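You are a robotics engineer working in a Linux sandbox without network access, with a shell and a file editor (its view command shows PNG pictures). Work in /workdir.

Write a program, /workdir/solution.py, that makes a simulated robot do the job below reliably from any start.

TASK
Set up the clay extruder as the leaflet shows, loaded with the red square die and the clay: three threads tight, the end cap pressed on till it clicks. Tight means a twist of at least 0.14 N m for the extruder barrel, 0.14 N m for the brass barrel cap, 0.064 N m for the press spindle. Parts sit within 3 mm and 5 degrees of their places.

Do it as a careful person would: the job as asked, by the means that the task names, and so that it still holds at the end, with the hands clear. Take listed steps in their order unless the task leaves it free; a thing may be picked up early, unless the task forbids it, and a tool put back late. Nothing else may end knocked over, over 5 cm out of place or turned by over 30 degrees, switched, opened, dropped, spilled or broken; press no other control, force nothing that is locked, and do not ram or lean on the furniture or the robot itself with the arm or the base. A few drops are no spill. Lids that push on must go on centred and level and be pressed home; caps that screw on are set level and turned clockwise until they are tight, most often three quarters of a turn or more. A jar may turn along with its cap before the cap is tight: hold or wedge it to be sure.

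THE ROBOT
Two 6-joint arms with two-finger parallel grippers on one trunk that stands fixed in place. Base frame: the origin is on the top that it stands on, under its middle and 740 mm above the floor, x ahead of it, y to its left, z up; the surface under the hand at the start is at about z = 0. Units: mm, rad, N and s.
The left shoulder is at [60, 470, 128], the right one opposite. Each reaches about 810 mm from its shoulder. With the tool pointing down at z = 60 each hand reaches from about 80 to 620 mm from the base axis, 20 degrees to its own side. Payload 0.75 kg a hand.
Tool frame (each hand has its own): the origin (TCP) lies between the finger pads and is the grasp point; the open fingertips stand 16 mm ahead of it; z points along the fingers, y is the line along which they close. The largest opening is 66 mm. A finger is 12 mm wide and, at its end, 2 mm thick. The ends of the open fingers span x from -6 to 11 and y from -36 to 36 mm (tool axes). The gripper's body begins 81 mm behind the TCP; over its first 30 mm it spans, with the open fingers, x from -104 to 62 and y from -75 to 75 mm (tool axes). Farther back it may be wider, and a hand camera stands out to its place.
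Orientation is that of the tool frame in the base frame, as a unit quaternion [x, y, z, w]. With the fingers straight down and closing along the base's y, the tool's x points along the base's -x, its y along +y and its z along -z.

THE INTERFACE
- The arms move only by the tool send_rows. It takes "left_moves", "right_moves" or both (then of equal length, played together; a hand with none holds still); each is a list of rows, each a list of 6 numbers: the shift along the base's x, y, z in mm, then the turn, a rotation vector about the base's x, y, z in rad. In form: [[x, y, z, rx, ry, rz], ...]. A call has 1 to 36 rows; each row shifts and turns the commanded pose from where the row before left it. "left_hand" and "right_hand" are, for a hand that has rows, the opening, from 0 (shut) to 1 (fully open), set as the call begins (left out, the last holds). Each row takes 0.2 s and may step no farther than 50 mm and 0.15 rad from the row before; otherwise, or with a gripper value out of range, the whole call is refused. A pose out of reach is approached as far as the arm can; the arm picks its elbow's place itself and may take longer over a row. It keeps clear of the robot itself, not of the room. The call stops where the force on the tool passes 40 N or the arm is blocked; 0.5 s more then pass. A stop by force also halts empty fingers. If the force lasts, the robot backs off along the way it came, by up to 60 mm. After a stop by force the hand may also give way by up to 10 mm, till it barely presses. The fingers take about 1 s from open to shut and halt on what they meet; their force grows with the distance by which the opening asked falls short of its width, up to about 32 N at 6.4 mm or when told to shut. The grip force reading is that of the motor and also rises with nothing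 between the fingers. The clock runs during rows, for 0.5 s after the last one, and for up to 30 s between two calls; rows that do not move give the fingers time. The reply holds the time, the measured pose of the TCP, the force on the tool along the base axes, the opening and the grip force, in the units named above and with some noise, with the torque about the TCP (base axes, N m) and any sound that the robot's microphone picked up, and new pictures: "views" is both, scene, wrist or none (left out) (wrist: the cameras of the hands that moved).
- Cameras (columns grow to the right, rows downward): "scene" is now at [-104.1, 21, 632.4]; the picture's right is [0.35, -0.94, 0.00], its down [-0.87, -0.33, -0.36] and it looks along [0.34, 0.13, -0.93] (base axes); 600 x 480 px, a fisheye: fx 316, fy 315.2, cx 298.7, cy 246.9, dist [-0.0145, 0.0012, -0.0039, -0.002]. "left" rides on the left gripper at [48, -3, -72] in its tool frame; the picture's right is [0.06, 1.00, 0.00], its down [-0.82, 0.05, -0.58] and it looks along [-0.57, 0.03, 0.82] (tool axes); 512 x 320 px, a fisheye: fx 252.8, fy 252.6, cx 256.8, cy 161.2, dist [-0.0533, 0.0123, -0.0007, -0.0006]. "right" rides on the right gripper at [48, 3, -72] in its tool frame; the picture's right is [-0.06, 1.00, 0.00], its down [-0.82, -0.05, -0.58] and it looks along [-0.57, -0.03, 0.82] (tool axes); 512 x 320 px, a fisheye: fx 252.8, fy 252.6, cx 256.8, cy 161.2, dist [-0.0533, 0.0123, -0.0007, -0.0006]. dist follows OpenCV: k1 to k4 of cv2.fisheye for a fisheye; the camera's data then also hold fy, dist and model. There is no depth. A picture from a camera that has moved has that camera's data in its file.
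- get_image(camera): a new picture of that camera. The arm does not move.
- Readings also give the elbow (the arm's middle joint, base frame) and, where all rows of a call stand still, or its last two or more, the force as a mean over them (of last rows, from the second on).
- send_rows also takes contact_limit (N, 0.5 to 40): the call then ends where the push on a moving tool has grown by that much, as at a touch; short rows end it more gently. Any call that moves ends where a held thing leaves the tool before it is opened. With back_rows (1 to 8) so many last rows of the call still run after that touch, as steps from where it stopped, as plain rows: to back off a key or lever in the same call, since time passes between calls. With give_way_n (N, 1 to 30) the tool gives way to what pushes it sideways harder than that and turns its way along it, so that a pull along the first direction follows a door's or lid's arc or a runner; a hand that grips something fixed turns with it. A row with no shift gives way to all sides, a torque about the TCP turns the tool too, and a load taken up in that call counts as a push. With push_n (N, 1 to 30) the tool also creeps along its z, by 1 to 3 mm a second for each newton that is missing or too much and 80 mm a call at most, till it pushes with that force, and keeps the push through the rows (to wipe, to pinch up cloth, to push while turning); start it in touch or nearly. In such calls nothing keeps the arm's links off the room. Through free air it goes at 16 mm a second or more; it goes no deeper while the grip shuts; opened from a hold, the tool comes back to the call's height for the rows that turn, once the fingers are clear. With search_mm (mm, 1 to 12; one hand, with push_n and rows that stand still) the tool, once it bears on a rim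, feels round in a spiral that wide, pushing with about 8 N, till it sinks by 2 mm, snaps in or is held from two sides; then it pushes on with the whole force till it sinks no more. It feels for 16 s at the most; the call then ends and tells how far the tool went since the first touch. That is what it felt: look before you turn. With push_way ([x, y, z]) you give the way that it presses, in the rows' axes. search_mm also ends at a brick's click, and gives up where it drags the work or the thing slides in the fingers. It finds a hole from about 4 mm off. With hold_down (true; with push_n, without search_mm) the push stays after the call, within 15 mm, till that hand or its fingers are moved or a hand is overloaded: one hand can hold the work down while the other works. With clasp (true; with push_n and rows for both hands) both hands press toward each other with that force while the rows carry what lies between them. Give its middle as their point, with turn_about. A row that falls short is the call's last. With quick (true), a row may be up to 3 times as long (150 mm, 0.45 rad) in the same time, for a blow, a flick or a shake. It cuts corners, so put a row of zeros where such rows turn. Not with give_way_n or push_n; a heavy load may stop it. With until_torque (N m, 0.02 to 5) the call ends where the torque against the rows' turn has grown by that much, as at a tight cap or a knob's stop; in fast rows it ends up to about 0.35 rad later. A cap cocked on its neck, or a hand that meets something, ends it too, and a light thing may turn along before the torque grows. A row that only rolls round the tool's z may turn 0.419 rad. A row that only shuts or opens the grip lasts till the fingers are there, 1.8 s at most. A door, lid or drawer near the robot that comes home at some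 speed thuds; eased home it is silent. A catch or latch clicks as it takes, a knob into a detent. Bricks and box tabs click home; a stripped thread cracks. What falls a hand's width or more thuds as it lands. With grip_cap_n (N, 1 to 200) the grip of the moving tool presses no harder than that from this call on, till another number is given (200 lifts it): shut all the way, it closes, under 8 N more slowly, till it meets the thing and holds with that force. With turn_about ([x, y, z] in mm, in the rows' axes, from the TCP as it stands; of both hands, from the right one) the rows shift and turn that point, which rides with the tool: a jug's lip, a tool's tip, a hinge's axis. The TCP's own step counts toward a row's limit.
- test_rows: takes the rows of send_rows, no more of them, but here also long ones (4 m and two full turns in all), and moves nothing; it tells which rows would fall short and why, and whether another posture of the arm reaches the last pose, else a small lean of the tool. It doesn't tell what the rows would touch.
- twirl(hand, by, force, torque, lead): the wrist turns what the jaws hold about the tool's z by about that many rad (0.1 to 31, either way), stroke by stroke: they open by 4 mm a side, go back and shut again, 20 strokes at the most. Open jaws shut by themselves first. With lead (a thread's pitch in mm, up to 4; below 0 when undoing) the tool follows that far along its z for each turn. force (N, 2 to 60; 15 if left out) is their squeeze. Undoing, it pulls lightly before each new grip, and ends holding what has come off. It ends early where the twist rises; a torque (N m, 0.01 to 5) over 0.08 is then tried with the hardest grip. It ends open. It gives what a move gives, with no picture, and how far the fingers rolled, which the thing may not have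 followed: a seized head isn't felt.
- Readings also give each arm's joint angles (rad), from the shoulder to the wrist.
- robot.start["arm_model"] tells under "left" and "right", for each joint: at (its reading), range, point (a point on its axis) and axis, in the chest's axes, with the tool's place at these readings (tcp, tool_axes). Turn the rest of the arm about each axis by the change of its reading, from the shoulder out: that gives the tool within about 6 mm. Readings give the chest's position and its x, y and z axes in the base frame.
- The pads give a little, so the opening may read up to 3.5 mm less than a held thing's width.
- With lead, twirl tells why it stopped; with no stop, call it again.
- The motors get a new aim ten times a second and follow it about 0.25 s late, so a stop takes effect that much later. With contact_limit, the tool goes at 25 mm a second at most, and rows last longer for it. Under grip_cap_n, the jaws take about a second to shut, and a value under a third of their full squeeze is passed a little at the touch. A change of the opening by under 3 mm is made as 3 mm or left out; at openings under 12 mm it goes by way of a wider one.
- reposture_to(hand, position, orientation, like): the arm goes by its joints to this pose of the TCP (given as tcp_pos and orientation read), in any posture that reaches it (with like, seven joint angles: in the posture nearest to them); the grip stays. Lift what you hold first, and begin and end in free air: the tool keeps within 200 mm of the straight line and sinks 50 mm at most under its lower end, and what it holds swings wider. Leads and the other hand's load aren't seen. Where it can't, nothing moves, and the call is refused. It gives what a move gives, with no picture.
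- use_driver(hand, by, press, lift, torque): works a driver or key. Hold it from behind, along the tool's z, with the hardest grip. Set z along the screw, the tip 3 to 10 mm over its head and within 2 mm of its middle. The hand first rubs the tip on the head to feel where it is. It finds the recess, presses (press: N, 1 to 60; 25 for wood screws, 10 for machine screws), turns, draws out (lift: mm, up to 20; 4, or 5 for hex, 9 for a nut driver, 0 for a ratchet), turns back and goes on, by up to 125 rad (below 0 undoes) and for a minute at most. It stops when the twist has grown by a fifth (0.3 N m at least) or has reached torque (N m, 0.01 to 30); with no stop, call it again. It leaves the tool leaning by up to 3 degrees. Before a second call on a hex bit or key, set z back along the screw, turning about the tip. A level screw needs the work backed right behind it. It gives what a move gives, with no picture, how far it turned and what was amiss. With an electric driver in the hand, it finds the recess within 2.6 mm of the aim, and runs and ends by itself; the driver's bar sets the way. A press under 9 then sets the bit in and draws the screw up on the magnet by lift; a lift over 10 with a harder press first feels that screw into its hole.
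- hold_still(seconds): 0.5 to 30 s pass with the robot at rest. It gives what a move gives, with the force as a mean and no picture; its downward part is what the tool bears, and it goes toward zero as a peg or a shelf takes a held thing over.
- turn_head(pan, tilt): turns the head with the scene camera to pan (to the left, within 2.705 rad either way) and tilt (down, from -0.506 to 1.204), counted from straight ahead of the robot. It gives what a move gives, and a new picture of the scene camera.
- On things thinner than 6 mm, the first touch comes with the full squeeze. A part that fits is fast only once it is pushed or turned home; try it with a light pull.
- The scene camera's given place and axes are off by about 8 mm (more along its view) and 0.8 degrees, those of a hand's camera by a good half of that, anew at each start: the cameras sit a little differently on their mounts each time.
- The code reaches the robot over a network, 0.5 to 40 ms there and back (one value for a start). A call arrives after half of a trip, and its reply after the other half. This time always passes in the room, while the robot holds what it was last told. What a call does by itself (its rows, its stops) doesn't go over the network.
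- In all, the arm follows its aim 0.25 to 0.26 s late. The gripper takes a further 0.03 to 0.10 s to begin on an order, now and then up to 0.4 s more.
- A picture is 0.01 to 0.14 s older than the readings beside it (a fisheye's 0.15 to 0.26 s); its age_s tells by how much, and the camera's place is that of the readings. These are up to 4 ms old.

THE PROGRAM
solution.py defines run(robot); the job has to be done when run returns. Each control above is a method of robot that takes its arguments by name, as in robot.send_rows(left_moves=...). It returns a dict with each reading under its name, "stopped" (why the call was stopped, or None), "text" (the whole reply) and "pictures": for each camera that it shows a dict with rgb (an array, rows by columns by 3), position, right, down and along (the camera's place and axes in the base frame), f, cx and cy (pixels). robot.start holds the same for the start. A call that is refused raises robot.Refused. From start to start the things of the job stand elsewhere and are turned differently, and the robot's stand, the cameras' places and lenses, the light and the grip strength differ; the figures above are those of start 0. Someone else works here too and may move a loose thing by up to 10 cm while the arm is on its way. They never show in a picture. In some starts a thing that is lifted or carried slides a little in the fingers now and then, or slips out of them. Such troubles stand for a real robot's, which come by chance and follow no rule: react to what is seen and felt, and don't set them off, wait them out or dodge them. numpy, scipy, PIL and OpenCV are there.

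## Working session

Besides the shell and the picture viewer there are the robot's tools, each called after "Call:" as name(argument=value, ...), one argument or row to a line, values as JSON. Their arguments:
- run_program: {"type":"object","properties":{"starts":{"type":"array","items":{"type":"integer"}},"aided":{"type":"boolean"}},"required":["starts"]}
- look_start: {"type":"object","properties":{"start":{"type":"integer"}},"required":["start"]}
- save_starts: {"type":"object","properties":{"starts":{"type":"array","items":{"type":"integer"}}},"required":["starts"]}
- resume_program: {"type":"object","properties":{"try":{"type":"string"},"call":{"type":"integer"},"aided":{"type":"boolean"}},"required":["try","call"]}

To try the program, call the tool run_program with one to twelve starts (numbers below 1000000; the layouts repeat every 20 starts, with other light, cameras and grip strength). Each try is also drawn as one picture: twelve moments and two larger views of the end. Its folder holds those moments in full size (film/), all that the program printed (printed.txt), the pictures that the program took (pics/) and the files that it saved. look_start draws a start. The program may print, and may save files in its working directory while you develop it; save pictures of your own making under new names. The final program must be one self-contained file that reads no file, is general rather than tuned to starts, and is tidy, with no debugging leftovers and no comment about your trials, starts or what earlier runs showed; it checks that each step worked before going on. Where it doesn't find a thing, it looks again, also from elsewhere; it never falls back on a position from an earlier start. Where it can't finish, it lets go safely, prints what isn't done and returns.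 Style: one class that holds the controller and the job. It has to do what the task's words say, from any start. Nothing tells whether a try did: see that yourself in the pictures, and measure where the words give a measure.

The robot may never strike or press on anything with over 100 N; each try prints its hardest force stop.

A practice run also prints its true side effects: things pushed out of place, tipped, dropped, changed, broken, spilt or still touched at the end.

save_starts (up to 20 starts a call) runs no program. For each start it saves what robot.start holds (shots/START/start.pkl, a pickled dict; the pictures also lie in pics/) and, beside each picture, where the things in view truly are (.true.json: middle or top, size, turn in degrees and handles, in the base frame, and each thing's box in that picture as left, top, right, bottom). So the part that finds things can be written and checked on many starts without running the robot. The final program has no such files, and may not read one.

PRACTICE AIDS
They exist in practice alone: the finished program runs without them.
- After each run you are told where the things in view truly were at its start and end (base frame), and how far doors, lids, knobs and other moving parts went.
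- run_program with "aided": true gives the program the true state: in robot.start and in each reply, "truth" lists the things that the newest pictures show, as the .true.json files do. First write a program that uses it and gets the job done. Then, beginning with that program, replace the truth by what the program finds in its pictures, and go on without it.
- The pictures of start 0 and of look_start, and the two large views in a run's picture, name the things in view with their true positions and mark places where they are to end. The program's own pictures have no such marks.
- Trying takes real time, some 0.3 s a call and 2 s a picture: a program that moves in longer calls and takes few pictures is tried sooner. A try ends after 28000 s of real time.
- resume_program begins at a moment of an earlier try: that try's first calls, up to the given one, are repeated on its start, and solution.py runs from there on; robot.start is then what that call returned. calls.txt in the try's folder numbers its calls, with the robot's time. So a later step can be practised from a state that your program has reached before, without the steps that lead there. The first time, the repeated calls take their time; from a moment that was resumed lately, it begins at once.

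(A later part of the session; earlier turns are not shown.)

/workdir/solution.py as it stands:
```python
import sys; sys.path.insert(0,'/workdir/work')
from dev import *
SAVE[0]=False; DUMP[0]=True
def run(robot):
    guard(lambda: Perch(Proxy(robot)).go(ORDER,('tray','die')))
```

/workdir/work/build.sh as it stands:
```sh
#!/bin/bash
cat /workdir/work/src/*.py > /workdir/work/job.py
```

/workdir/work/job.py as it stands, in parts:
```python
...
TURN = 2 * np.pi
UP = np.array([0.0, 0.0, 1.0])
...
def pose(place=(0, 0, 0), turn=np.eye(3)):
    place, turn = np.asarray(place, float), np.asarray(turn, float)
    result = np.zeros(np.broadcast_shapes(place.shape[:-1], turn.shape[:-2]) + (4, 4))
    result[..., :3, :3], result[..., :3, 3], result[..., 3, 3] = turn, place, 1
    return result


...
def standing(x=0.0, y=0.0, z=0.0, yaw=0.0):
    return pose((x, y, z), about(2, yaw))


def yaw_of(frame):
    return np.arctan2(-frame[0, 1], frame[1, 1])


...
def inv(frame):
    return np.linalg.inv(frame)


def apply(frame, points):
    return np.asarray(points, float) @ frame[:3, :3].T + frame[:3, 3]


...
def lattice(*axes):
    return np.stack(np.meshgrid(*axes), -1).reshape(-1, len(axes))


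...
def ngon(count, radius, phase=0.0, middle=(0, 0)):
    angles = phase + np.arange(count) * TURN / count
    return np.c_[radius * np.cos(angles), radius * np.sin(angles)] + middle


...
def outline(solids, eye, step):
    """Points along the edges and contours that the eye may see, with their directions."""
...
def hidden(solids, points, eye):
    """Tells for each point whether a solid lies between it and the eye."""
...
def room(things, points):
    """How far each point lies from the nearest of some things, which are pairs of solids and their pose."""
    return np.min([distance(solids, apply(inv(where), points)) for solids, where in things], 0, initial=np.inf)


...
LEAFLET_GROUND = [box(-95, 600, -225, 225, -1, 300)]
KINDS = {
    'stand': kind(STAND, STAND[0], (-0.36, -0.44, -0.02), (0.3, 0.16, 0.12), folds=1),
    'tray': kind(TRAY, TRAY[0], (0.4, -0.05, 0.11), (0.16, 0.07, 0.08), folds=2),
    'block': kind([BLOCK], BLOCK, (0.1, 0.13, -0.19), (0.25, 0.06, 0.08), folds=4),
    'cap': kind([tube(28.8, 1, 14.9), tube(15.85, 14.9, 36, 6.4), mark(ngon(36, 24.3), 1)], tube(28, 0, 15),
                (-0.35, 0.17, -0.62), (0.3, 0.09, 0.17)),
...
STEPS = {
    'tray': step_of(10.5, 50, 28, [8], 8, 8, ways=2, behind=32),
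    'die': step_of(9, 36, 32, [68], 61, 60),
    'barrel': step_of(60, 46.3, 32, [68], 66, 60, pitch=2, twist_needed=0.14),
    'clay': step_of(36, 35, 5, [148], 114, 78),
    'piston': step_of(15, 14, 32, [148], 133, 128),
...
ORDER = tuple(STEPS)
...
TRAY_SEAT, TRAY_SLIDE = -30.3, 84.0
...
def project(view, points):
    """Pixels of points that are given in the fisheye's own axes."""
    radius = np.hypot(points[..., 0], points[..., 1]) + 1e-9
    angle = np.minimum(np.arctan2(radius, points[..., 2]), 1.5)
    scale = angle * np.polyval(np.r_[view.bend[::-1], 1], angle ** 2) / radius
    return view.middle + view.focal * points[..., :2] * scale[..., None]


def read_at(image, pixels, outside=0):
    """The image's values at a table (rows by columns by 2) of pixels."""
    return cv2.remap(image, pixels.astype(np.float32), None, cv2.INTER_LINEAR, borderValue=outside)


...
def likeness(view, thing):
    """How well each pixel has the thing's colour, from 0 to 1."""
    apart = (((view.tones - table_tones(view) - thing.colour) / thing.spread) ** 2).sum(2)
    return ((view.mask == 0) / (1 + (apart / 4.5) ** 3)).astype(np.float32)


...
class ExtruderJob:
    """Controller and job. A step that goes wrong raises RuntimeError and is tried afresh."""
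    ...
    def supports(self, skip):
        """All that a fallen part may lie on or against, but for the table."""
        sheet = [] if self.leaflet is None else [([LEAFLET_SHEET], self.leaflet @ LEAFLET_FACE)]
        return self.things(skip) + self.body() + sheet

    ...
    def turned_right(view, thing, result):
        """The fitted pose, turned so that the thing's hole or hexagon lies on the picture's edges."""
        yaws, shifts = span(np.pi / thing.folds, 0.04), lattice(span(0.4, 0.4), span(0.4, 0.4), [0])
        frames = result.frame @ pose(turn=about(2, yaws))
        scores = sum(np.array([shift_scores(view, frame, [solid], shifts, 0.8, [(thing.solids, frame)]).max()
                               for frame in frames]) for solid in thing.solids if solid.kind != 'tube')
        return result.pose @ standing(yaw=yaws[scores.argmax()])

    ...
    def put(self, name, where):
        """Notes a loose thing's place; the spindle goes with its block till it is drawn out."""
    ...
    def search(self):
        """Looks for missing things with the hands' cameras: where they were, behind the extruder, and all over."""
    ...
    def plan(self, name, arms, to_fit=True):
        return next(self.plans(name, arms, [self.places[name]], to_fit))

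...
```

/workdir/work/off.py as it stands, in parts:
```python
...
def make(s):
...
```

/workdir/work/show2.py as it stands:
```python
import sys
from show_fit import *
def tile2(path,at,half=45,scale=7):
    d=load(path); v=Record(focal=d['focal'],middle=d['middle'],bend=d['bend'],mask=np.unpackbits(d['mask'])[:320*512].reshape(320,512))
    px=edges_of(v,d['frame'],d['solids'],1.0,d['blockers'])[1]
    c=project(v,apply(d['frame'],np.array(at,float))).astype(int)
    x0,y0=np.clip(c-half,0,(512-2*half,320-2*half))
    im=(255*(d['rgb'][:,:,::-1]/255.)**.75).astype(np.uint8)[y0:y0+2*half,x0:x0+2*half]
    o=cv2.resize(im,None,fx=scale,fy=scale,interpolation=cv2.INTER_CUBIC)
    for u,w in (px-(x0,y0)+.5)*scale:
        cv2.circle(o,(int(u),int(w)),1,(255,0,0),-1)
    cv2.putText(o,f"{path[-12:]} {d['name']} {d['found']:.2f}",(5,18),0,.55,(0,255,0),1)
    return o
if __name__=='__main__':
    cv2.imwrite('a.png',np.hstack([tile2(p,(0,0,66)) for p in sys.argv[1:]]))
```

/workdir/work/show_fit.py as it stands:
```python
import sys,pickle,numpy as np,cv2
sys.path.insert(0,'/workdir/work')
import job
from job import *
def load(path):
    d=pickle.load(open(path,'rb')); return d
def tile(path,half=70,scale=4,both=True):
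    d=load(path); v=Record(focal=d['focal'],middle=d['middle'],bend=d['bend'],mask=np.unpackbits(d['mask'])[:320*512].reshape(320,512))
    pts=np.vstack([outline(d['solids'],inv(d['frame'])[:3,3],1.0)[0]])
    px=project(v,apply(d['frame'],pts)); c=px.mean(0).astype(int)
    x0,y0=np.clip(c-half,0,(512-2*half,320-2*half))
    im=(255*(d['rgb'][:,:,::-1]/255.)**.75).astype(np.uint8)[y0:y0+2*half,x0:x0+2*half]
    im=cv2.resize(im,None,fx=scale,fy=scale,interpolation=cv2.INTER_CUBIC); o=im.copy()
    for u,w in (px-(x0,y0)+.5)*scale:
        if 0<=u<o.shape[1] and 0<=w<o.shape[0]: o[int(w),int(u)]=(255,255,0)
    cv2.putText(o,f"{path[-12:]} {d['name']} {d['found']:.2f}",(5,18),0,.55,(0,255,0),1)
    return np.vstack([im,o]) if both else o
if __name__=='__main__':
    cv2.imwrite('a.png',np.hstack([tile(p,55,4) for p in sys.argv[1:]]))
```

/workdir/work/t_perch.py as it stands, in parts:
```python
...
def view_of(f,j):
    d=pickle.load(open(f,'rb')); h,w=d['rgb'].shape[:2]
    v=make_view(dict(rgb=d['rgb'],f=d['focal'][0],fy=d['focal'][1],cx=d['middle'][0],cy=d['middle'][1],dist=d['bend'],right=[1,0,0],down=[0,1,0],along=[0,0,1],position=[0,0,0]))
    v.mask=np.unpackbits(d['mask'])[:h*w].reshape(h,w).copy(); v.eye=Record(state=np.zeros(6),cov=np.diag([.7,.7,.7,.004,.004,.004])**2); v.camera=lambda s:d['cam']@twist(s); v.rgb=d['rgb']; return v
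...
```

```bash
cd /workdir/work && cat > t_moved.py <<'E'
from off import *
rng=np.random.default_rng(1); tot=bad=0
for s in range(20):
    j=make(s)
    for n in ORDER:
        sub='block' if n=='spindle' else n; w0=j.places[sub]
        for k in range(6):
            for _ in range(50):
                a=rng.uniform(0,TURN); w=pose(rng.uniform(50,100)*np.array([np.cos(a),np.sin(a),0]))@w0
                pts=apply(w,outline(KINDS[sub].solids,UP,6)[0])
                if room(j.supports((sub,n))+[(LEAFLET_GROUND,j.leaflet)],pts).min()>15: break
            else: continue
            j.put(sub,w); tot+=1
            if j.plan(n,j.arms,False).arm is None:
                bad+=1; print(s,n,w[:2,3].round(),'rel',(w-j.stand)[:2,3].round(),flush=True)
        j.put(sub,w0); j.places.pop(n); j.fitted[n]=standing(TRAY_SEAT*(n=='tray'),0,STEPS[n].seat)
        if n=='spindle': j.spindle_in_block=False
print(bad,tot)
E
export OMP_NUM_THREADS=1 OPENBLAS_NUM_THREADS=1; timeout 550 python t_moved.py | tail -40; cat devsol.sh
```

```text
#!/bin/bash
cd /workdir/work; ./build.sh; cat > /workdir/solution.py <<'E'
import sys; sys.path.insert(0,'/workdir/work')
from dev import *
def run(robot):
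    guard(Dev(Proxy(robot)).run)
ETraceback (most recent call last):
    m, n = a.shape[-2:]
    ^^^^
ValueError: not enough values to unpack (expected 2, got 0)

During handling of the above exception, another exception occurred:

Traceback (most recent call last):
  File "/workdir/work/t_moved.py", line 11, in <module>
    if room(j.supports((sub,n))+[(LEAFLET_GROUND,j.leaflet)],pts).min()>15: break
       ~~~~^^^^^^^^^^^^^^^^^^^^^^^^^^^^^^^^^^^^^^^^^^^^^^^^^^^^^^
  File "/workdir/work/job.py", line 238, in room
    return np.min([distance(solids, apply(inv(where), points)) for solids, where in things], 0, initial=np.inf)
                                          ~~~^^^^^^^
  File "/workdir/work/job.py", line 65, in inv
    return np.linalg.inv(frame)
           ~~~~~~~~~~~~~^^^^^^^
numpy.linalg.LinAlgError: 0-dimensional array given. Array must be at least two-dimensional
```

```bash
cd /workdir/work && sed -i 's/^    j=make(s)$/    j=make(s); j.leaflet=standing(900) if j.leaflet is None else j.leaflet/' t_moved.py; export OMP_NUM_THREADS=1 OPENBLAS_NUM_THREADS=1; (timeout 1500 python t_moved.py > moved.txt 2>&1 &) ; ./devsol.sh; cat /workdir/solution.py
```

```text
import sys; sys.path.insert(0,'/workdir/work')
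from dev import *
def run(robot):
    guard(Dev(Proxy(robot)).run)
```

Call:
run_program(
  starts=[243,246,248,251],
  aided=true,
)

```text
start 243: the program ran to its end; ended at 1421 s after 752 calls; force stops 0; side effects: none; picture: runs/043_start243/film.png
truly, at the start (base frame, mm): catch tray middle [188.0, 175.0, 9.0], turned 18.0 degrees; square die middle [391.0, 212.0, 9.0], turned -61.0 degrees; terracotta clay roll middle [454.0, 61.0, 25.0], turned 78.0 degrees; piston middle [169.0, -58.0, 16.0], turned 50.0 degrees; hand wheel middle [490.0, -275.0, 7.0], turned -99.0 degrees; extruder barrel middle [454.0, 408.0, 44.0], turned 38.0 degrees; brass barrel cap middle [141.0, -322.0, 18.0], turned -40.0 degrees; press spindle middle [400.0, -35.0, 51.0], turned -120.0 degrees; end cap middle [436.0, -165.0, 8.0], turned -2.0 degrees; spindle block middle [400.0, -35.0, 16.0], turned -120.0 degrees; round die middle [250.0, 280.0, 9.0], turned -90.0 degrees; leaflet middle [639.0, 129.0, 133.0], turned -88.0 degrees; triangle die middle [250.0, 420.0, 9.0], turned -90.0 degrees
truly, at the end (base frame, mm): catch tray middle [320.0, 80.0, 17.0], turned 90.0 degrees; hand wheel middle [350.0, 80.0, 235.0], turned -22.0 degrees; extruder barrel middle [350.0, 80.0, 104.0], turned 79.0 degrees; brass barrel cap middle [350.0, 80.0, 157.0], turned 71.0 degrees; press spindle middle [350.0, 80.0, 207.0], turned -82.0 degrees; end cap middle [350.0, 80.0, 250.0], turned 50.0 degrees; triangle die middle [250.0, 420.0, 9.0], turned -90.0 degrees; round die middle [250.0, 280.0, 9.0], turned -90.0 degrees; leaflet middle [639.0, 129.0, 133.0], turned -88.0 degrees
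The extruder is set up.

start 246: the program ran to its end; ended at 991 s after 514 calls; force stops 0; side effects: none; picture: runs/043_start246/film.png
truly, at the start (base frame, mm): catch tray middle [339.0, 213.0, 9.0], turned 167.0 degrees; square die middle [193.0, 384.0, 9.0], turned 63.0 degrees; terracotta clay roll middle [237.0, 296.0, 25.0], turned -158.0 degrees; piston middle [95.0, -214.0, 16.0], turned -163.0 degrees; hand wheel middle [199.0, -371.0, 7.0], turned 172.0 degrees; extruder barrel middle [400.0, 18.0, 44.0], turned -86.0 degrees; brass barrel cap middle [235.0, 105.0, 18.0], turned -162.0 degrees; press spindle middle [237.0, -160.0, 51.0], turned -93.0 degrees; end cap middle [230.0, -242.0, 8.0], turned -150.0 degrees; spindle block middle [237.0, -160.0, 16.0], turned -93.0 degrees; round die middle [150.0, 180.0, 9.0], turned -90.0 degrees; leaflet middle [554.0, 16.0, 133.0], turned -92.0 degrees; triangle die middle [150.0, 320.0, 9.0], turned -90.0 degrees
truly, at the end (base frame, mm): catch tray middle [220.0, -21.0, 17.0], turned -90.0 degrees; terracotta clay roll middle [249.0, -20.0, 103.0], turned 176.0 degrees; hand wheel middle [250.0, -20.0, 235.0], turned -160.0 degrees; extruder barrel middle [250.0, -20.0, 104.0], turned -15.0 degrees; brass barrel cap middle [250.0, -20.0, 157.0], turned -91.0 degrees; press spindle middle [250.0, -20.0, 207.0], turned -42.0 degrees; end cap middle [250.0, -20.0, 250.0], turned -135.0 degrees; triangle die middle [150.0, 320.0, 9.0], turned -90.0 degrees; spindle block middle [237.0, -160.0, 16.0], turned -93.0 degrees; round die middle [150.0, 180.0, 9.0], turned -90.0 degrees; celadon glaze jar middle [610.0, 480.0, 43.0], turned -110.0 degrees
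The extruder is set up.

start 248: the program ran to its end; ended at 1060 s after 544 calls; force stops 0; side effects: none; picture: runs/043_start248/film.png
truly, at the start (base frame, mm): catch tray middle [271.0, 225.0, 9.0], turned -16.0 degrees; square die middle [112.0, 350.0, 9.0], turned -125.0 degrees; terracotta clay roll middle [34.0, 114.0, 25.0], turned -25.0 degrees; piston middle [107.0, 203.0, 16.0], turned -167.0 degrees; hand wheel middle [117.0, -265.0, 7.0], turned 73.0 degrees; extruder barrel middle [308.0, 449.0, 44.0], turned -176.0 degrees; brass barrel cap middle [347.0, -136.0, 18.0], turned 127.0 degrees; press spindle middle [231.0, -104.0, 51.0], turned -90.0 degrees; end cap middle [51.0, -104.0, 8.0], turned -13.0 degrees; spindle block middle [231.0, -104.0, 16.0], turned -90.0 degrees; leaflet middle [526.0, 94.0, 133.0], turned -86.0 degrees; round die middle [150.0, 280.0, 9.0], turned -90.0 degrees; triangle die middle [150.0, 420.0, 9.0], turned -90.0 degrees
truly, at the end (base frame, mm): catch tray middle [220.0, 79.0, 17.0], turned 90.0 degrees; hand wheel middle [250.0, 80.0, 235.0], turned 161.0 degrees; extruder barrel middle [250.0, 80.0, 104.0], turned -166.0 degrees; brass barrel cap middle [250.0, 80.0, 157.0], turned -168.0 degrees; press spindle middle [250.0, 80.0, 207.0], turned -23.0 degrees; end cap middle [250.0, 80.0, 250.0], turned 27.0 degrees; triangle die middle [150.0, 420.0, 9.0], turned -90.0 degrees; round die middle [150.0, 280.0, 9.0], turned -90.0 degrees; spindle block middle [231.0, -103.0, 16.0], turned -90.0 degrees; leaflet middle [526.0, 94.0, 133.0], turned -86.0 degrees; celadon glaze jar middle [610.0, 580.0, 43.0], turned -110.0 degrees
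The extruder is set up.

start 251: the program ran to its end; ended at 1100 s after 570 calls; force stops 0; side effects: none; picture: runs/043_start251/film.png
truly, at the start (base frame, mm): catch tray middle [353.0, 241.0, 9.0], turned 28.0 degrees; square die middle [-24.0, 240.0, 9.0], turned 99.0 degrees; terracotta clay roll middle [246.0, 207.0, 25.0], turned 28.0 degrees; piston middle [104.0, -8.0, 16.0], turned -1.0 degrees; hand wheel middle [253.0, -281.0, 7.0], turned 177.0 degrees; extruder barrel middle [363.0, 75.0, 44.0], turned 175.0 degrees; brass barrel cap middle [97.0, -231.0, 18.0], turned -121.0 degrees; press spindle middle [302.0, -98.0, 51.0], turned -102.0 degrees; end cap middle [278.0, -12.0, 8.0], turned 173.0 degrees; spindle block middle [302.0, -98.0, 16.0], turned -102.0 degrees; leaflet middle [530.0, 61.0, 133.0], turned -88.0 degrees; round die middle [150.0, 280.0, 9.0], turned -90.0 degrees; triangle die middle [150.0, 420.0, 9.0], turned -90.0 degrees
truly, at the end (base frame, mm): catch tray middle [220.0, 80.0, 17.0], turned 90.0 degrees; hand wheel middle [250.0, 80.0, 235.0], turned -97.0 degrees; extruder barrel middle [250.0, 80.0, 104.0], turned -138.0 degrees; brass barrel cap middle [250.0, 80.0, 157.0], turned -41.0 degrees; press spindle middle [250.0, 80.0, 207.0], turned -36.0 degrees; end cap middle [250.0, 80.0, 250.0], turned 177.0 degrees; triangle die middle [150.0, 420.0, 9.0], turned -90.0 degrees; round die middle [150.0, 280.0, 9.0], turned -90.0 degrees; spindle block middle [302.0, -98.0, 16.0], turned -102.0 degrees; celadon glaze jar middle [610.0, 580.0, 43.0], turned -110.0 degrees; leaflet middle [530.0, 61.0, 133.0], turned -88.0 degrees
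The extruder is set up.
```

```bash
cd /workdir/work; cat moved.txt; grep -E "HEX|INSPECT (wheel|die)|LOWER wheel|TOOK wheel|SLID wheel" /workdir/runs/043_start*/log.txt | sed -E 's/ F\[[^]]*\] T\[[^]]*\]//; s/ stand \[.*//; s/ +/ /g' | cut -c24-180; N=14 ./sb 043
```

```text
0 1080
243/log.txt:[236] INSPECT die [0.1 0.4 3.1] [-0.6 -0.5 1.2] truth ([351.0, 80.0, 69.0], -90.0, 0, [60.0, 78.0])
243/log.txt:[623] TOOK wheel right aside at [ 487.9 -254.2 -0. ] tilt 0.00 open 55.2 grip 19.3 ([490.0, -275.0, 7.0], -99.0, 0, [0.0, 14.0])
243/log.txt:[631] LOWER wheel True 1 [-222.3 -36.2 1.2] lean 0 open 55.2 grip 20.1 ([127.0, 45.0, 7.0], -46.0, 0, [0.0, 14.0])
243/log.txt:[652] TOOK wheel left fit at [122.4 61.5 0. ] tilt 0.26 open 55.2 grip 20.1 ([127.0, 45.0, 7.0], -46.0, 0, [0.0, 14.0])
243/log.txt:[664] LOWER wheel True 4 [ -0.6 0.7 228.6] lean 1 open 55.2 grip 19.5 ([349.0, 81.0, 235.0], -22.0, 1, [228.0, 243.0])
243/log.txt:[669] INSPECT wheel [ 0. 0.3 -0. ] [-0. 0.5 0.1] truth ([350.0, 80.0, 235.0], -22.0, 0, [228.0, 242.0])
243/log.txt:[669] HEX wheel 0.0 -22.0 -82.0 believed [68]
243/log.txt:[741] HEX end cap 0.0 -22.0 -82.0 believed [159, 68]
246/log.txt:[106] INSPECT die [ 0.2 -0.8 0.9] [0.2 0.2 0.9] truth ([249.0, -21.0, 69.0], 0.0, 0, [60.0, 78.0])
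246/log.txt:[450] TOOK wheel right fit at [ 198.2 -382.2 0. ] tilt 0.13 open 55.1 grip 24.5 ([198.0, -370.0, 7.0], 172.0, 0, [0.0, 14.0])
246/log.txt:[463] LOWER wheel True 4 [ -0.3 -1. 228.9] lean 1 open 55.1 grip 24.9 ([250.0, -20.0, 235.0], -160.0, 0, [228.0, 242.0])
246/log.txt:[468] INSPECT wheel [ 0. -0.3 0.2] [ -0.1 -0.2 -15.6] truth ([250.0, -20.0, 235.0], -160.0, 0, [228.0, 242.0])
246/log.txt:[468] HEX wheel 2.0 -160.0 -42.0 believed [170]
246/log.txt:[509] HEX end cap 2.0 -160.0 -42.0 believed [64, 170]
248/log.txt:[118] INSPECT die [-0.3 0.1 2.8] [-0.6 -0.6 -0.6] truth ([250.0, 79.0, 69.0], -90.0, 0, [60.0, 78.0])
248/log.txt:[476] TOOK wheel right fit at [ 114.1 -261.4 -0. ] tilt 0.52 open 56.9 grip 21.0 ([116.0, -266.0, 7.0], 74.0, 0, [0.0, 14.0])
248/log.txt:[492] LOWER wheel True 8 [ 0.1 0. 228.6] lean 0 open 56.9 grip 20.4 ([250.0, 81.0, 235.0], 161.0, 2, [227.0, 243.0])
248/log.txt:[497] INSPECT wheel [-0.1 -0.2 0.2] [-0.6 -0.1 16.9] truth ([250.0, 80.0, 235.0], 161.0, 0, [228.0, 242.0])
248/log.txt:[497] HEX wheel 4.0 161.0 -23.0 believed [54]
248/log.txt:[539] HEX end cap 4.0 161.0 -23.0 believed [161, 54]
251/log.txt:[112] INSPECT die [ 0.6 -0.5 2.8] [ 0.1 0.7 -0.1] truth ([251.0, 80.0, 69.0], 180.0, 0, [60.0, 78.0])
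251/log.txt:[494] TOOK wheel right fit at [ 250.9 -277.3 0. ] tilt 0.53 open 56.9 grip 25.7 ([253.0, -282.0, 7.0], 177.0, 0, [0.0, 14.0])
251/log.txt:[510] LOWER wheel True 8 [ -0. 0.4 229.3] lean 1 open 56.9 grip 24.9 ([250.0, 81.0, 235.0], -97.0, 2, [228.0, 243.0])
251/log.txt:[515] INSPECT wheel [ 0.3 -0.4 0.7] [ 0. -0.7 0.4] truth ([250.0, 80.0, 235.0], -97.0, 0, [228.0, 242.0])
251/log.txt:[515] HEX wheel -1.0 -97.0 -36.0 believed [53]
251/log.txt:[565] HEX end cap -1.0 -97.0 -36.0 believed [84, 53]
== 243
[56] (left hand): the held thing left the tool < adv deliver bring carry hover travel glide
[105] the tray is not where it was < adv take examine
[127] the tray is not seen on the extruder < take_stock inspect
[149] (left hand): the held thing left the tool < adv pick rise glide
== 246
== 248
[377] the spindle does not go in < adv deliver install
== 251
[518] the left arm has no free way < adv pick take hover travel
```

```bash
cd /workdir/work && for s in 243 246 248 251; do n=$(grep "INSPECT spindle" /workdir/runs/043_start$s/log.txt | tail -1 | sed -E 's/^\[([0-9]+)\].*/\1/'); grep -E "^\[$n\]" /workdir/runs/043_start$s/log.txt | cut -c1-150 | grep -v ADV | grep -v CHECK; done; python - <<'E'
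from show2 import *
import glob,re
out=[]
for s in (243,246,248,251):
    R=f'/workdir/runs/043_start{s}/'
    n=int(re.findall(r'\[(\d+)\] INSPECT spindle',open(R+'log.txt').read())[-1])
    out.append(tile2(sorted(glob.glob(R+f'f{n:04d}_*.pkl'))[-1],(0,0,72),40,4))
cv2.imwrite('a.png',np.hstack(out))
E
```

```text
[608]  fit 608_1 sight_stand found 0.87 merit 0.67 moved [0.2 0.3 0. ] [ 0.  -0.1  0. ]
[608]  fit 608_2 measure found 0.76 merit 0.49 moved [-0.  -0.2  0.3] [-0.1 -0.3 -6.2]
[608]  fit 608_3 measure found 0.74 merit 0.56 moved [ 0.  -0.2  0.1] [-0.2 -0.1 -0.9]
[608] INSPECT spindle [-0.  -0.3  0.3] [-0.2 -0.3 -2.1] truth ([350.0, 80.0, 207.0], -82.0, 0, [162.0, 251.0]) stand [344.6  99.5]
[437]  fit 437_1 sight_stand found 0.79 merit 0.54 moved [-0.7 -0.9 -0.8] [-0.3  0.1  0.1]
[437]  fit 437_2 measure found 0.58 merit 0.38 moved [ 0.2 -0.2  0. ] [ 0.1 -0.1 -1.1]
[437]  fit 437_3 measure found 0.64 merit 0.43 moved [ 0.2 -0.2 -0.1] [-0.1 -0.3 -0.8]
[437] INSPECT spindle [ 0.3 -0.2 -0. ] [-0.  -0.4 -0.1] truth ([250.0, -20.0, 207.0], -42.0, 0, [162.0, 251.0]) stand [251.5 -32.4]
[463]  fit 463_1 sight_stand found 0.85 merit 0.66 moved [-0.2  0.6 -0.3] [ 0.1  0.  -0. ]
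[463]  fit 463_2 measure found 0.68 merit 0.47 moved [ 0. -0. -0.] [-0.3 -0.1 -2.7]
[463]  fit 463_3 measure found 0.63 merit 0.47 moved [ 0.  -0.1 -0.1] [-0.2 -0.3  1.4]
[463] INSPECT spindle [ 0.1 -0.1 -0. ] [-0.4 -0.5 -1.2] truth ([250.0, 80.0, 207.0], -23.0, 0, [162.0, 251.0]) stand [247.7  84.6]
[480]  fit 480_1 sight_stand found 0.84 merit 0.64 moved [-0.1  0.4  0.1] [0.  0.  0.1]
[480]  fit 480_2 measure found 0.62 merit 0.42 moved [ 0.1 -0.1 -0.1] [ 0.   0.1 -0.6]
[480]  fit 480_3 measure found 0.68 merit 0.51 moved [ 0.  -0.1  0. ] [-0.   0.1  0.2]
[480] INSPECT spindle [ 0.1 -0.1  0. ] [-0.   0.2 -1.8] truth ([250.0, 80.0, 207.0], -36.0, 0, [162.0, 251.0]) stand [247.1  82.7]
```

View /workdir/work/a.png

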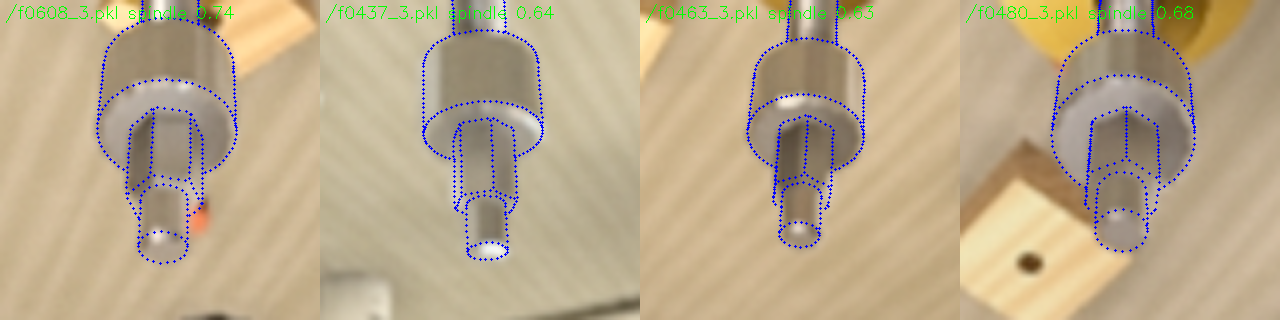

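```bash
cd /workdir/work && ls /workdir/runs/043_start248/pics | sed -n '100,106p'; grep -E "spindle" /workdir/runs/043_start248/log.txt | grep -E "GRIP|TOOK|LOWER" | sed -E 's/ F\[[^]]*\] T\[[^]]*\]//; s/ +/ /g' | cut -c1-140; python - <<'E'
from show2 import *
import glob,re
out=[]
for s in (243,246,248,251):
    R=f'/workdir/runs/043_start{s}/'
    n=int(re.findall(r'\[(\d+)\]  GRIP spindle',open(R+'log.txt').read())[-1])
    p=sorted(glob.glob(R+f'f{n:04d}_*.pkl'))[0]
    out.append(tile(p,80,2))
cv2.imwrite('a.png',np.hstack(out))
E
```

```text
253_left.png
255_left.json
255_left.png
257_left.json
257_left.png
267_left.json
267_left.png
[366] TOOK spindle left fit at [229.1 -99.3 6. ] tilt 0.40 open 20.5 grip 20.7 ([231.0, -104.0, 51.0], -90.0, 1, [6.0, 95.0])
[368] GRIP spindle est-true [-1.5 5.2 -0.1] lean 0.9 true 1 at [ -18.9 -181.9 47.6]
[370] GRIP spindle est-true [-3.2 4.5 -0.5] lean 0.8 true 1 at [ -0.1 4.5 208.2]
[372] GRIP spindle est-true [-2.7 4.4 0.4] lean 0.2 true 0 at [ -0.3 -1.4 184.1]
[374] GRIP spindle est-true [-3. 4.9 1. ] lean 0.1 true 0 at [ -0.7 -0.7 179.7]
[377] GRIP spindle est-true [-4.1 4.5 0.8] lean 2.8 true 0 at [ -4. -0.3 175.6]
[377] LOWER spindle False 3 [ -4. -0.3 175.6] lean 3 open 20.5 grip 21.1 ([250.0, 80.0, 219.0], -22.0, 0, [174.0, 263.0])
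[382] GRIP spindle est-true [-3.4 5. 0.9] lean 0.3 true 0 at [ 2.7 0.2 178.6]
[384] GRIP spindle est-true [-3.3 4.3 0.7] lean 0.9 true 1 at [ -0.4 4.1 209.5]
[386] GRIP spindle est-true [-3.2 4. 0.8] lean 0.6 true 0 at [ -0.4 -1.8 183.5]
[388] GRIP spindle est-true [-2.8 4.7 1.1] lean 0.3 true 0 at [ 0.3 -1.1 182.8]
[393] GRIP spindle est-true [-2.6 4.5 0.6] lean 0.3 true 0 at [ -0.2 -0.2 175.3]
[393] LOWER spindle True 5 [ -0.2 -0.2 175.3] lean 0 open 20.5 grip 21.2 ([250.0, 80.0, 219.0], -23.0, 0, [174.0, 263.0])
```

View /workdir/work/a.png

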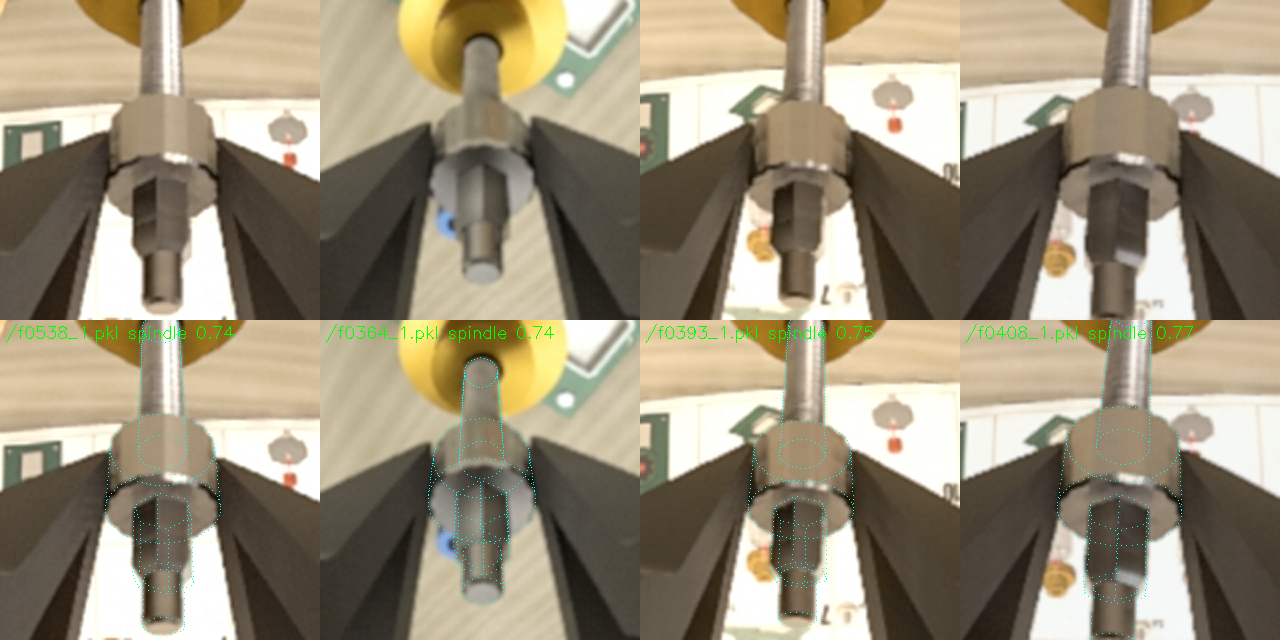

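```bash
cd /workdir/work && cat > t_hex.py <<'E'
from show_fit import *
from t_perch import view_of
import glob,re,ast
np.set_printoptions(precision=1,suppress=True,linewidth=200)
def samples():
    out=[]
    for f in sorted(glob.glob('/workdir/runs/0[34]*_start*/log.txt')):
        R=f[:-7]
        for l in open(f):
            m=re.search(r'^\[(\d+)\] (INSPECT|LOWER) spindle .*(\(\[.*\]\))',l)
            if not m: continue
            t=ast.literal_eval(m[3]); fs=sorted(glob.glob(R+f'f{int(m[1]):04d}_*.pkl'))
            fs=[p for p in fs if load(p)['name']=='spindle']
            if fs and t[2]<5 and t[0][2]>150: out.append((m[2],fs[-1] if m[2]=='INSPECT' else fs[0],t[1]))
    return out
def err(d,frame,truth): return (np.degrees(yaw_of(d['cam']@frame))-truth-30+30)%60-30
if __name__=='__main__':
    S=samples(); pickle.dump(S,open('hex.pkl','wb')); tiles=[]
    for k,p,t in S:
        d=load(p); v=view_of(p,None); r=Record(frame=d['frame'],pose=d['frame'])
        w=ExtruderJob.turned_right(v,KINDS['spindle'],r)
        print(k,p[14:],'dist %.0f'%norm(apply(d['frame'],72*UP)),'fit %.0f'%err(d,d['frame'],t),'turned %.0f'%err(d,w,t))
E
export OMP_NUM_THREADS=1 OPENBLAS_NUM_THREADS=1; python t_hex.py
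```

```text
LOWER 039_start162/f0792_1.pkl dist 89 fit -2 turned -2
INSPECT 039_start162/f0862_3.pkl dist 145 fit -2 turned 5
LOWER 039_start163/f0826_1.pkl dist 90 fit -1 turned -6
LOWER 039_start163/f0880_1.pkl dist 92 fit -1 turned -1
INSPECT 039_start163/f0948_3.pkl dist 149 fit -1 turned -1
LOWER 039_start165/f0809_1.pkl dist 91 fit -10 turned -1
INSPECT 039_start165/f0881_3.pkl dist 181 fit -2 turned -7
LOWER 043_start243/f0538_1.pkl dist 90 fit 2 turned 4
INSPECT 043_start243/f0608_3.pkl dist 151 fit 0 turned 0
LOWER 043_start246/f0364_1.pkl dist 95 fit 3 turned 5
INSPECT 043_start246/f0437_3.pkl dist 178 fit 2 turned 4
LOWER 043_start248/f0377_1.pkl dist 99 fit 2 turned -3
LOWER 043_start248/f0393_1.pkl dist 99 fit 3 turned -4
INSPECT 043_start248/f0463_3.pkl dist 182 fit -13 turned -15
LOWER 043_start251/f0408_1.pkl dist 83 fit 2 turned 6
INSPECT 043_start251/f0480_3.pkl dist 146 fit -1 turned -1
```

```bash
cd /workdir/work && awk -F'[][]' '$2>=483 && $2<=493' /workdir/runs/043_start248/log.txt | grep -v " fit " | sed -E 's/ +/ /g' | cut -c1-130; awk -F'[][]' '$2>=501 && $2<=520' /workdir/runs/043_start251/log.txt | grep -v " fit " | sed -E 's/ +/ /g' | cut -c1-130;  awk -F'[][]' '$2>=372 && $2<=378' /workdir/runs/043_start248/log.txt | sed -E 's/ +/ /g' | cut -c1-130
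```

```text
[483] go r settle 1 at [245.5 83.3 280. ] err [-0.7 1.1 0.3] dq [-2 -5 10 10 4 -5]
[484] GRIP wheel est-true [-2.9 3.6 0.3] lean 0.5 true 1 at [ -0.7 1. 257.3]
[485] go r lower 2 at [246.1 81. 277.1] err [ 0.1 -1.3 0.9] dq [ 2 2 0 -8 5 3]
[486] go r settle 3 at [245. 82.1 277.8] err [-0.9 -0.1 0.2] dq [-1 1 0 6 1 0]
[487] go r settle 3 at [246. 82.1 276.8] err [ 0.1 -0.1 -1.4] dq [ 1 6 -16 -3 -12 -1]
[488] go r descend 7 at [247.8 81.8 270. ] err [ 1.8 -0.5 0.3] dq [-2 4 -7 -3 -8 1]
[489] go r descend 7 at [247.2 81.9 265.1] err [ 1.2 -0.4 4.4] dq [ 0 3 6 -6 1 5]
[490] go r descend 18 at [245.4 81.6 263. ] err [-0.6 -0.7 2.3] dq [1 3 3 0 4 0]
[491] go r descend 18 at [247.2 81.7 261.3] err [-1.3 -0.2 0.6] dq [ 1 -1 5 3 7 -3]
[492] go r descend 12 at [246.7 81.9 251.3] err [-0. -0. 4.6] dq [ 2 0 15 -6 11 3]
[492] LOWER wheel True 8 [ 0.1 0. 228.6] lean 0 F[2.5 3.5 3.2] T[-0.14, 0.07, -0.01] open 56.9 grip 20.4 ([250.0, 81.0, 235.0], 16
[493] go r relax 1 at [246.7 81.9 251.3] err [0. 0. 0.] dq [0 0 0 0 0 0]
[501] go r settle 3 at [245.4 79.8 282.2] err [-1.2 -0.7 -0.5] dq [ 2 1 -2 -1 4 0]
[502] GRIP wheel est-true [-3.1 1.9 0.5] lean 0.4 true 1 at [ -1.2 -0.9 257.5]
[503] go r lower 3 at [247.3 81.6 278.9] err [0.6 1.2 0.6] dq [ 0 -1 1 0 -7 0]
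[504] go r settle 3 at [246.8 79. 277.3] err [ 0.1 -1.4 -0.9] dq [ 0 3 -5 -3 3 -3]
[505] go r settle 3 at [246.5 80. 278.6] err [-0.2 -0.4 0.5] dq [0 1 1 0 2 2]
[506] go r descend 7 at [247.5 81.6 276.1] err [0.9 1.2 4.3] dq [-1 1 8 0 -5 2]
[507] go r descend 18 at [248.1 80.4 273.4] err [ 1.5 -0.1 1.6] dq [-4 2 0 4 -4 -3]
[508] go r descend 7 at [247.6 81. 268.1] err [1. 0.5 5.3] dq [ 0 8 -1 -2 -11 4]
[509] go r descend 18 at [246.8 80.7 263.8] err [0.2 0.2 1. ] dq [-1 4 -5 3 -7 0]
[510] go r descend 13 at [246.6 80.6 254.1] err [-0. 0.2 5.3] dq [0 5 6 1 0 4]
[510] LOWER wheel True 8 [ -0. 0.4 229.3] lean 1 F[1.8 3.1 4. ] T[-0.11, 0.04, 0.03] open 56.9 grip 24.9 ([250.0, 81.0, 235.0], -9
[511] go r relax 1 at [246.6 80.6 254.2] err [ 0. -0. 0.1] dq [ 0 2 -3 -1 -3 0]
[513] go r rise 5 at [247.1 80.6 290.9] err [ 0.6 -0. 1.1] dq [ -1 6 -10 0 -11 5]
[514] go r travel 7 at [224.5 10.1 268.3] err [-0.2 -0.8 -3.5] dq [-1 -3 -5 3 3 -3]
[515] INSPECT wheel [ 0.3 -0.4 0.7] [ 0. -0.7 0.4] truth ([250.0, 80.0, 235.0], -97.0, 0, [228.0, 242.0]) stand [247.1 82.7]
[515] HEX wheel -1.0 -97.0 -36.0 believed [53]
[515] CHECKPOINT 515
[515] ADVANCE end cap t 1022.1
[516] go r travel 16 at [ 299.7 -401.6 239.9] err [-0.3 -1.6 -0.1] dq [-3 -3 2 -3 8 3]
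[518] SETBACK the left arm has no free way < advance advance pick take take hover travel
[519] go l relax 1 at [299.3 401.2 246.2] err [-0.1 -0.6 -0.2] dq [-1 1 -2 -2 -3 -1]
[372] fit 372_1 guess found 0.69 merit 0.49 moved [ 0.2 -0.8 -0.6] [0. 0.1 0.1]
[372] fit 372_2 guess found 0.71 merit 0.52 moved [-0. -0.4 -0.8] [0.5 0.3 0.3]
[372] GRIP spindle est-true [-2.7 4.4 0.4] lean 0.2 true 0 at [ -0.3 -1.4 184.1]
[372] fit 372_3 sight_stand found 0.80 merit 0.65 moved [ 0.2 -0.3 -0.3] [-0.1 -0. -0. ]
[373] go l settle 1 at [244.9 83.9 249.9] err [-1. -0.7 -0.6] dq [-3 0 -3 1 -3 1]
[374] fit 374_1 guess found 0.69 merit 0.50 moved [ 0.1 -0.7 -0.6] [0. 0.1 0.2]
[374] fit 374_2 guess found 0.68 merit 0.52 moved [ 0.1 -0.5 -0.7] [0.3 0.2 0.4]
[374] GRIP spindle est-true [-3. 4.9 1. ] lean 0.1 true 0 at [ -0.7 -0.7 179.7]
[374] fit 374_3 sight_stand found 0.85 merit 0.68 moved [ 0.2 0.3 -0.2] [ 0. -0. 0.]
[375] go l lower 2 at [245.8 84.9 247.4] err [ 0.2 0.2 -0.3] dq [ 1 1 -3 0 -3 2]
[376] go l descend 7 at [244.4 84.8 245.3] err [-1.1 0.1 5.1] dq [-3 6 8 2 7 1]
[377] fit 377_1 guess found 0.76 merit 0.51 moved [ 0.3 -0.8 -0.6] [ 0. -0.1 -0. ]
[377] fit 377_2 guess found 0.80 merit 0.56 moved [-0.6 1.7 -0.4] [2.9 0.9 0.3]
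[377] SLID spindle [-1. 2.9 0.5] [2.9 0.9 0.3] ([250.0, 80.0, 219.0], -22.0, 0, [174.0, 263.0])
[377] GRIP spindle est-true [-4.1 4.5 0.8] lean 2.8 true 0 at [ -4. -0.3 175.6]
[377] LOWER spindle False 3 [ -4. -0.3 175.6] lean 3 F[-0.1 -3.1 4. ] T[0.28, 0.09, 0.06] open 20.5 grip 21.1 ([250.0, 80.0, 219.0
[377] SETBACK the spindle does not go in < advance advance deliver install
[378] go l relax 1 at [244.4 84.9 245.2] err [-0. 0.1 -0. ] dq [0 0 0 0 0 0]
```

```bash
cd /workdir/work && awk -F'[][]' '$2>=53 && $2<=190' /workdir/runs/043_start243/log.txt | grep -E "SETB|UPSET|EXAM|TOOK|INSPECT|SURVEY|STOP|measure|ADV" | sed -E 's/ F\[[^]]*\] T\[[^]]*\]//; s/ +/ /g' | cut -c1-150
```

```text
[53] TOOK tray left fit at [180.7 192.3 -0. ] tilt 0.00 open 49.0 grip 19.9 ([187.0, 175.0, 9.0], 18.0, 0, [0.0, 18.0])
[56] STOP send_rows stopped in row 15 (left hand): the held thing left the tool; the commanded pose is now the measured one
[56] SETBACK the left arm was stopped: stopped in row 15 (left hand): the held thing left the tool; the commanded pose is now the measured one < advan
[64] SURVEY missing []
[64] UPSET tray (array([203.1, 118.3, 9. ]), 0, -13) truth ([212.0, 101.0, 15.0], 78.0, 5, [0.0, 29.0])
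[64] ADVANCE tray t 116.5
[67] EXAM tray [205.3 118.9 15.5] 6 -11 truth ([212.0, 101.0, 15.0], 78.0, 5, [0.0, 29.0])
[71] fit 71_2 measure found 0.84 merit 0.58 moved [ 0.2 0.3 -0.8] [ 0.8 0.9 -0.5]
[75] fit 75_2 measure found 0.90 merit 0.61 moved [ 0.1 0.1 -0.3] [-0.4 0.3 0.1]
[81] TOOK tray left fit at [206.8 119.5 6. ] tilt 0.09 open 49.2 grip 19.5 ([212.0, 101.0, 15.0], 78.0, 5, [0.0, 29.0])
[87] STOP send_rows stopped in row 1 (left hand): the held thing left the tool; the commanded pose is now the measured one
[99] fit 99_2 measure found 0.48 merit 0.35 moved [-4.4 -2.7 0.1] [-0.1 0. -0.7]
[101] fit 101_2 measure found 0.54 merit 0.40 moved [ 6. 1.1 -0.1] [-0. 0. 0.9]
[101] INSPECT tray [ 6. 1.1 -0.1] [-0. 0. 0.8] truth ([235.0, 79.0, 17.0], 90.0, 7, [0.0, 33.0]) stand [344.6 99.5]
[101] ADVANCE tray t 199.6
[105] fit 105_2 measure found 0.30 merit 0.23 moved [-7.4 -0.2 0.1] [0. 0.1 0.6]
[105] SETBACK the tray is not where it was < advance advance take take examine
[113] SURVEY missing []
[115] fit 115_2 measure found 0.43 merit 0.29 moved [-1.2 -2.7 0.1] [-0. 0. -0.2]
[117] fit 117_2 measure found 0.50 merit 0.37 moved [-2.2 -0.7 -0. ] [ 0. -0.1 -0.7]
[120] fit 120_2 measure found 0.36 merit 0.23 moved [-3.5 -0.3 -0.1] [-0. -0. -0.8]
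[123] fit 123_2 measure found 0.34 merit 0.24 moved [-6.7 -0.1 0.1] [ 0. -0. 2.1]
[125] fit 125_2 measure found 0.31 merit 0.24 moved [-1.7 -0.5 -0.1] [-0. -0. 2.2]
[127] fit 127_2 measure found 0.35 merit 0.20 moved [-2.9 -0.3 0. ] [ 0. -0. 0.3]
[127] SETBACK the tray is not seen on the extruder < take_stock inspect
[134] SURVEY missing []
[134] UPSET tray (array([235.2, 96.7, 9. ]), 0, 4) truth ([235.0, 79.0, 17.0], 90.0, 7, [0.0, 33.0])
[134] ADVANCE tray t 268.2
[136] EXAM tray [228.7 96.9 18. ] 8 1 truth ([235.0, 79.0, 17.0], 90.0, 7, [0.0, 33.0])
[140] fit 140_2 measure found 0.79 merit 0.56 moved [ 0. 0.4 -0.1] [-0.1 -0. -0.4]
[144] fit 144_2 measure found 0.69 merit 0.51 moved [ 0.3 -0.2 -0.3] [0. 0. 0.1]
[148] TOOK tray left fit at [230.1 97. 8.9] tilt 0.13 open 49.2 grip 19.4 ([235.0, 79.0, 17.0], 90.0, 7, [0.0, 33.0])
[149] STOP send_rows stopped in row 6 (left hand): the held thing left the tool; the commanded pose is now the measured one
[149] SETBACK the left arm was stopped: stopped in row 6 (left hand): the held thing left the tool; the commanded pose is now the measured one < advan
[157] SURVEY missing []
[157] UPSET tray (array([223.4, 99.1, 9. ]), 0, 0) truth ([232.0, 80.0, 16.0], 89.0, 6, [0.0, 32.0])
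[157] ADVANCE tray t 324.9
[160] EXAM tray [225.2 97. 17.4] 8 0 truth ([232.0, 80.0, 16.0], 89.0, 6, [0.0, 32.0])
[164] fit 164_2 measure found 0.75 merit 0.55 moved [ 0.1 0.5 -0. ] [-0.1 -0. -0.6]
[168] fit 168_2 measure found 0.69 merit 0.50 moved [ 0.2 -0. -0.2] [ 0. 0.1 -0.1]
[174] TOOK tray left fit at [226.7 97.4 8.3] tilt 0.14 open 49.2 grip 19.8 ([232.0, 80.0, 16.0], 89.0, 6, [0.0, 32.0])
```

```bash
cd /workdir/work && python - <<'E'
import re,glob,numpy as np
from collections import defaultdict
D=defaultdict(list); 
for f in sorted(glob.glob('/workdir/runs/0[34][0-9]_start*/log.txt')):
    if int(f.split('/')[3][:3])<33: continue
    L=open(f).read().split('\n')
    for i,l in enumerate(L):
        m=re.search(r'INSPECT (\D+) \[',l)
        if m:
            k=re.search(r'measure found ([\d.]+)',L[i-1])
            if k: D[m[1]].append(float(k[1]))
        if 'left the tool' in l and 'STOP' in l and 'SETBACK' not in L[i+1] and 'SETBACK' not in L[i+2]: print(f[14:27],l[:60],'|',L[i+1][:60])
for k,v in D.items(): print(k,len(v),np.round(np.percentile(v,[0,5,10,25,50,90]),2))
E
```

```text
034_start13/l [501] STOP send_rows stopped in row 5 (left hand): the held  | [501]   go l travel 4 at [440.2 382.2 111.1] err [ 0.8 -0.5 
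039_start162/ [708] STOP send_rows stopped in row 5 (right hand): the held | [708] SOUND heard: thud thud
039_start163/ [57] STOP send_rows stopped in row 7 (left hand): the held t | [57]   go l travel 7 at [187.9 167.2  75.8] err [ 0.8  4.9 -
039_start165/ [634] STOP send_rows stopped in row 8 (right hand): the held | [634]   go r travel 7 at [ 225.4 -127.4  143.6] err [ 0.4 -0
043_start243/ [87] STOP send_rows stopped in row 1 (left hand): the held t | [87]  fit 87_1 guess found 0.49 merit 0.34 moved [ 1.  -0.4 
tray 40 [0.5  0.57 0.58 0.64 0.76 0.89]
die 49 [0.55 0.56 0.58 0.62 0.64 0.71]
barrel 32 [0.64 0.79 0.81 0.84 0.84 0.87]
clay 32 [0.64 0.66 0.69 0.76 0.88 0.93]
piston 32 [0.6  0.64 0.65 0.72 0.75 0.83]
cap 32 [0.73 0.79 0.8  0.83 0.84 0.87]
spindle 31 [0.63 0.65 0.67 0.72 0.76 0.81]
wheel 31 [0.76 0.77 0.8  0.86 0.89 0.92]
end cap 31 [0.73 0.74 0.75 0.8  0.84 0.9 ]
```

```bash
cd /workdir/work && cat > t_colour.py <<'E'
from show_fit import *
from t_perch import view_of
import glob,re
for name in ('tray','die','clay'):
  out=[]
  for f in sorted(glob.glob('/workdir/runs/0[34]*_start*/log.txt')):
    R=f[:-7]
    for m in re.finditer(r'\[(\d+)\] INSPECT %s '%name,open(f).read()):
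        fs=sorted(glob.glob(R+f'f{int(m[1]):04d}_*.pkl'))
        if not fs: continue
        d=load(fs[-1]); v=view_of(fs[-1],None); st=load(fs[0])
        loc=np.c_[ngon(12,12.5),np.full(12,KINDS[name].height)]
        if name=='tray': loc=lattice((-55,-45,-35,35,45,55),(-12,0,12),[18])
        pts=apply(d['frame'],loc); back=inv(st['frame'])
        free=~hidden(st['solids'],apply(back,pts),back[:3,3]); px=project(v,pts)[None]
        like=read_at(likeness(v,KINDS[name]),px)[0]; green=read_at(likeness(v,KINDS['stand']),px)[0]
        out.append((round(float((like[free]>.1).mean()),2),round(float((green[free]>.3).mean()),2),int(free.sum())))
        if out[-1][0]<.7: print(fs[-1][14:],out[-1])
  print(name,len(out),sorted(out)[:12])
E
export OMP_NUM_THREADS=1 OPENBLAS_NUM_THREADS=1; python t_colour.py
```

```text
039_start161/f0131_2.pkl (0.62, 0.0, 13)
039_start162/f0104_2.pkl (0.69, 0.08, 13)
039_start164/f0184_2.pkl (0.67, 0.0, 12)
042_start222/f0073_2.pkl (0.69, 0.0, 13)
043_start243/f0101_2.pkl (0.3, 0.4, 10)
043_start243/f0197_2.pkl (0.62, 0.0, 13)
043_start251/f0080_2.pkl (0.67, 0.0, 12)
tray 16 [(0.3, 0.4, 10), (0.62, 0.0, 13), (0.62, 0.0, 13), (0.67, 0.0, 12), (0.67, 0.0, 12), (0.69, 0.0, 13), (0.69, 0.08, 13), (0.75, 0.0, 12), (0.75, 0.0, 12), (0.75, 0.0, 12), (1.0, 0.0, 9), (1.0, 0.0, 9)]
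die 14 [(1.0, 0.0, 12), (1.0, 0.0, 12), (1.0, 0.0, 12), (1.0, 0.0, 12), (1.0, 0.0, 12), (1.0, 0.0, 12), (1.0, 0.0, 12), (1.0, 0.0, 12), (1.0, 0.0, 12), (1.0, 0.0, 12), (1.0, 0.0, 12), (1.0, 0.0, 12)]
043_start251/f0235_2.pkl (0.5, 0.0, 12)
clay 8 [(0.5, 0.0, 12), (1.0, 0.0, 3), (1.0, 0.0, 5), (1.0, 0.0, 6), (1.0, 0.0, 6), (1.0, 0.0, 6), (1.0, 0.0, 6), (1.0, 0.0, 6)]
```

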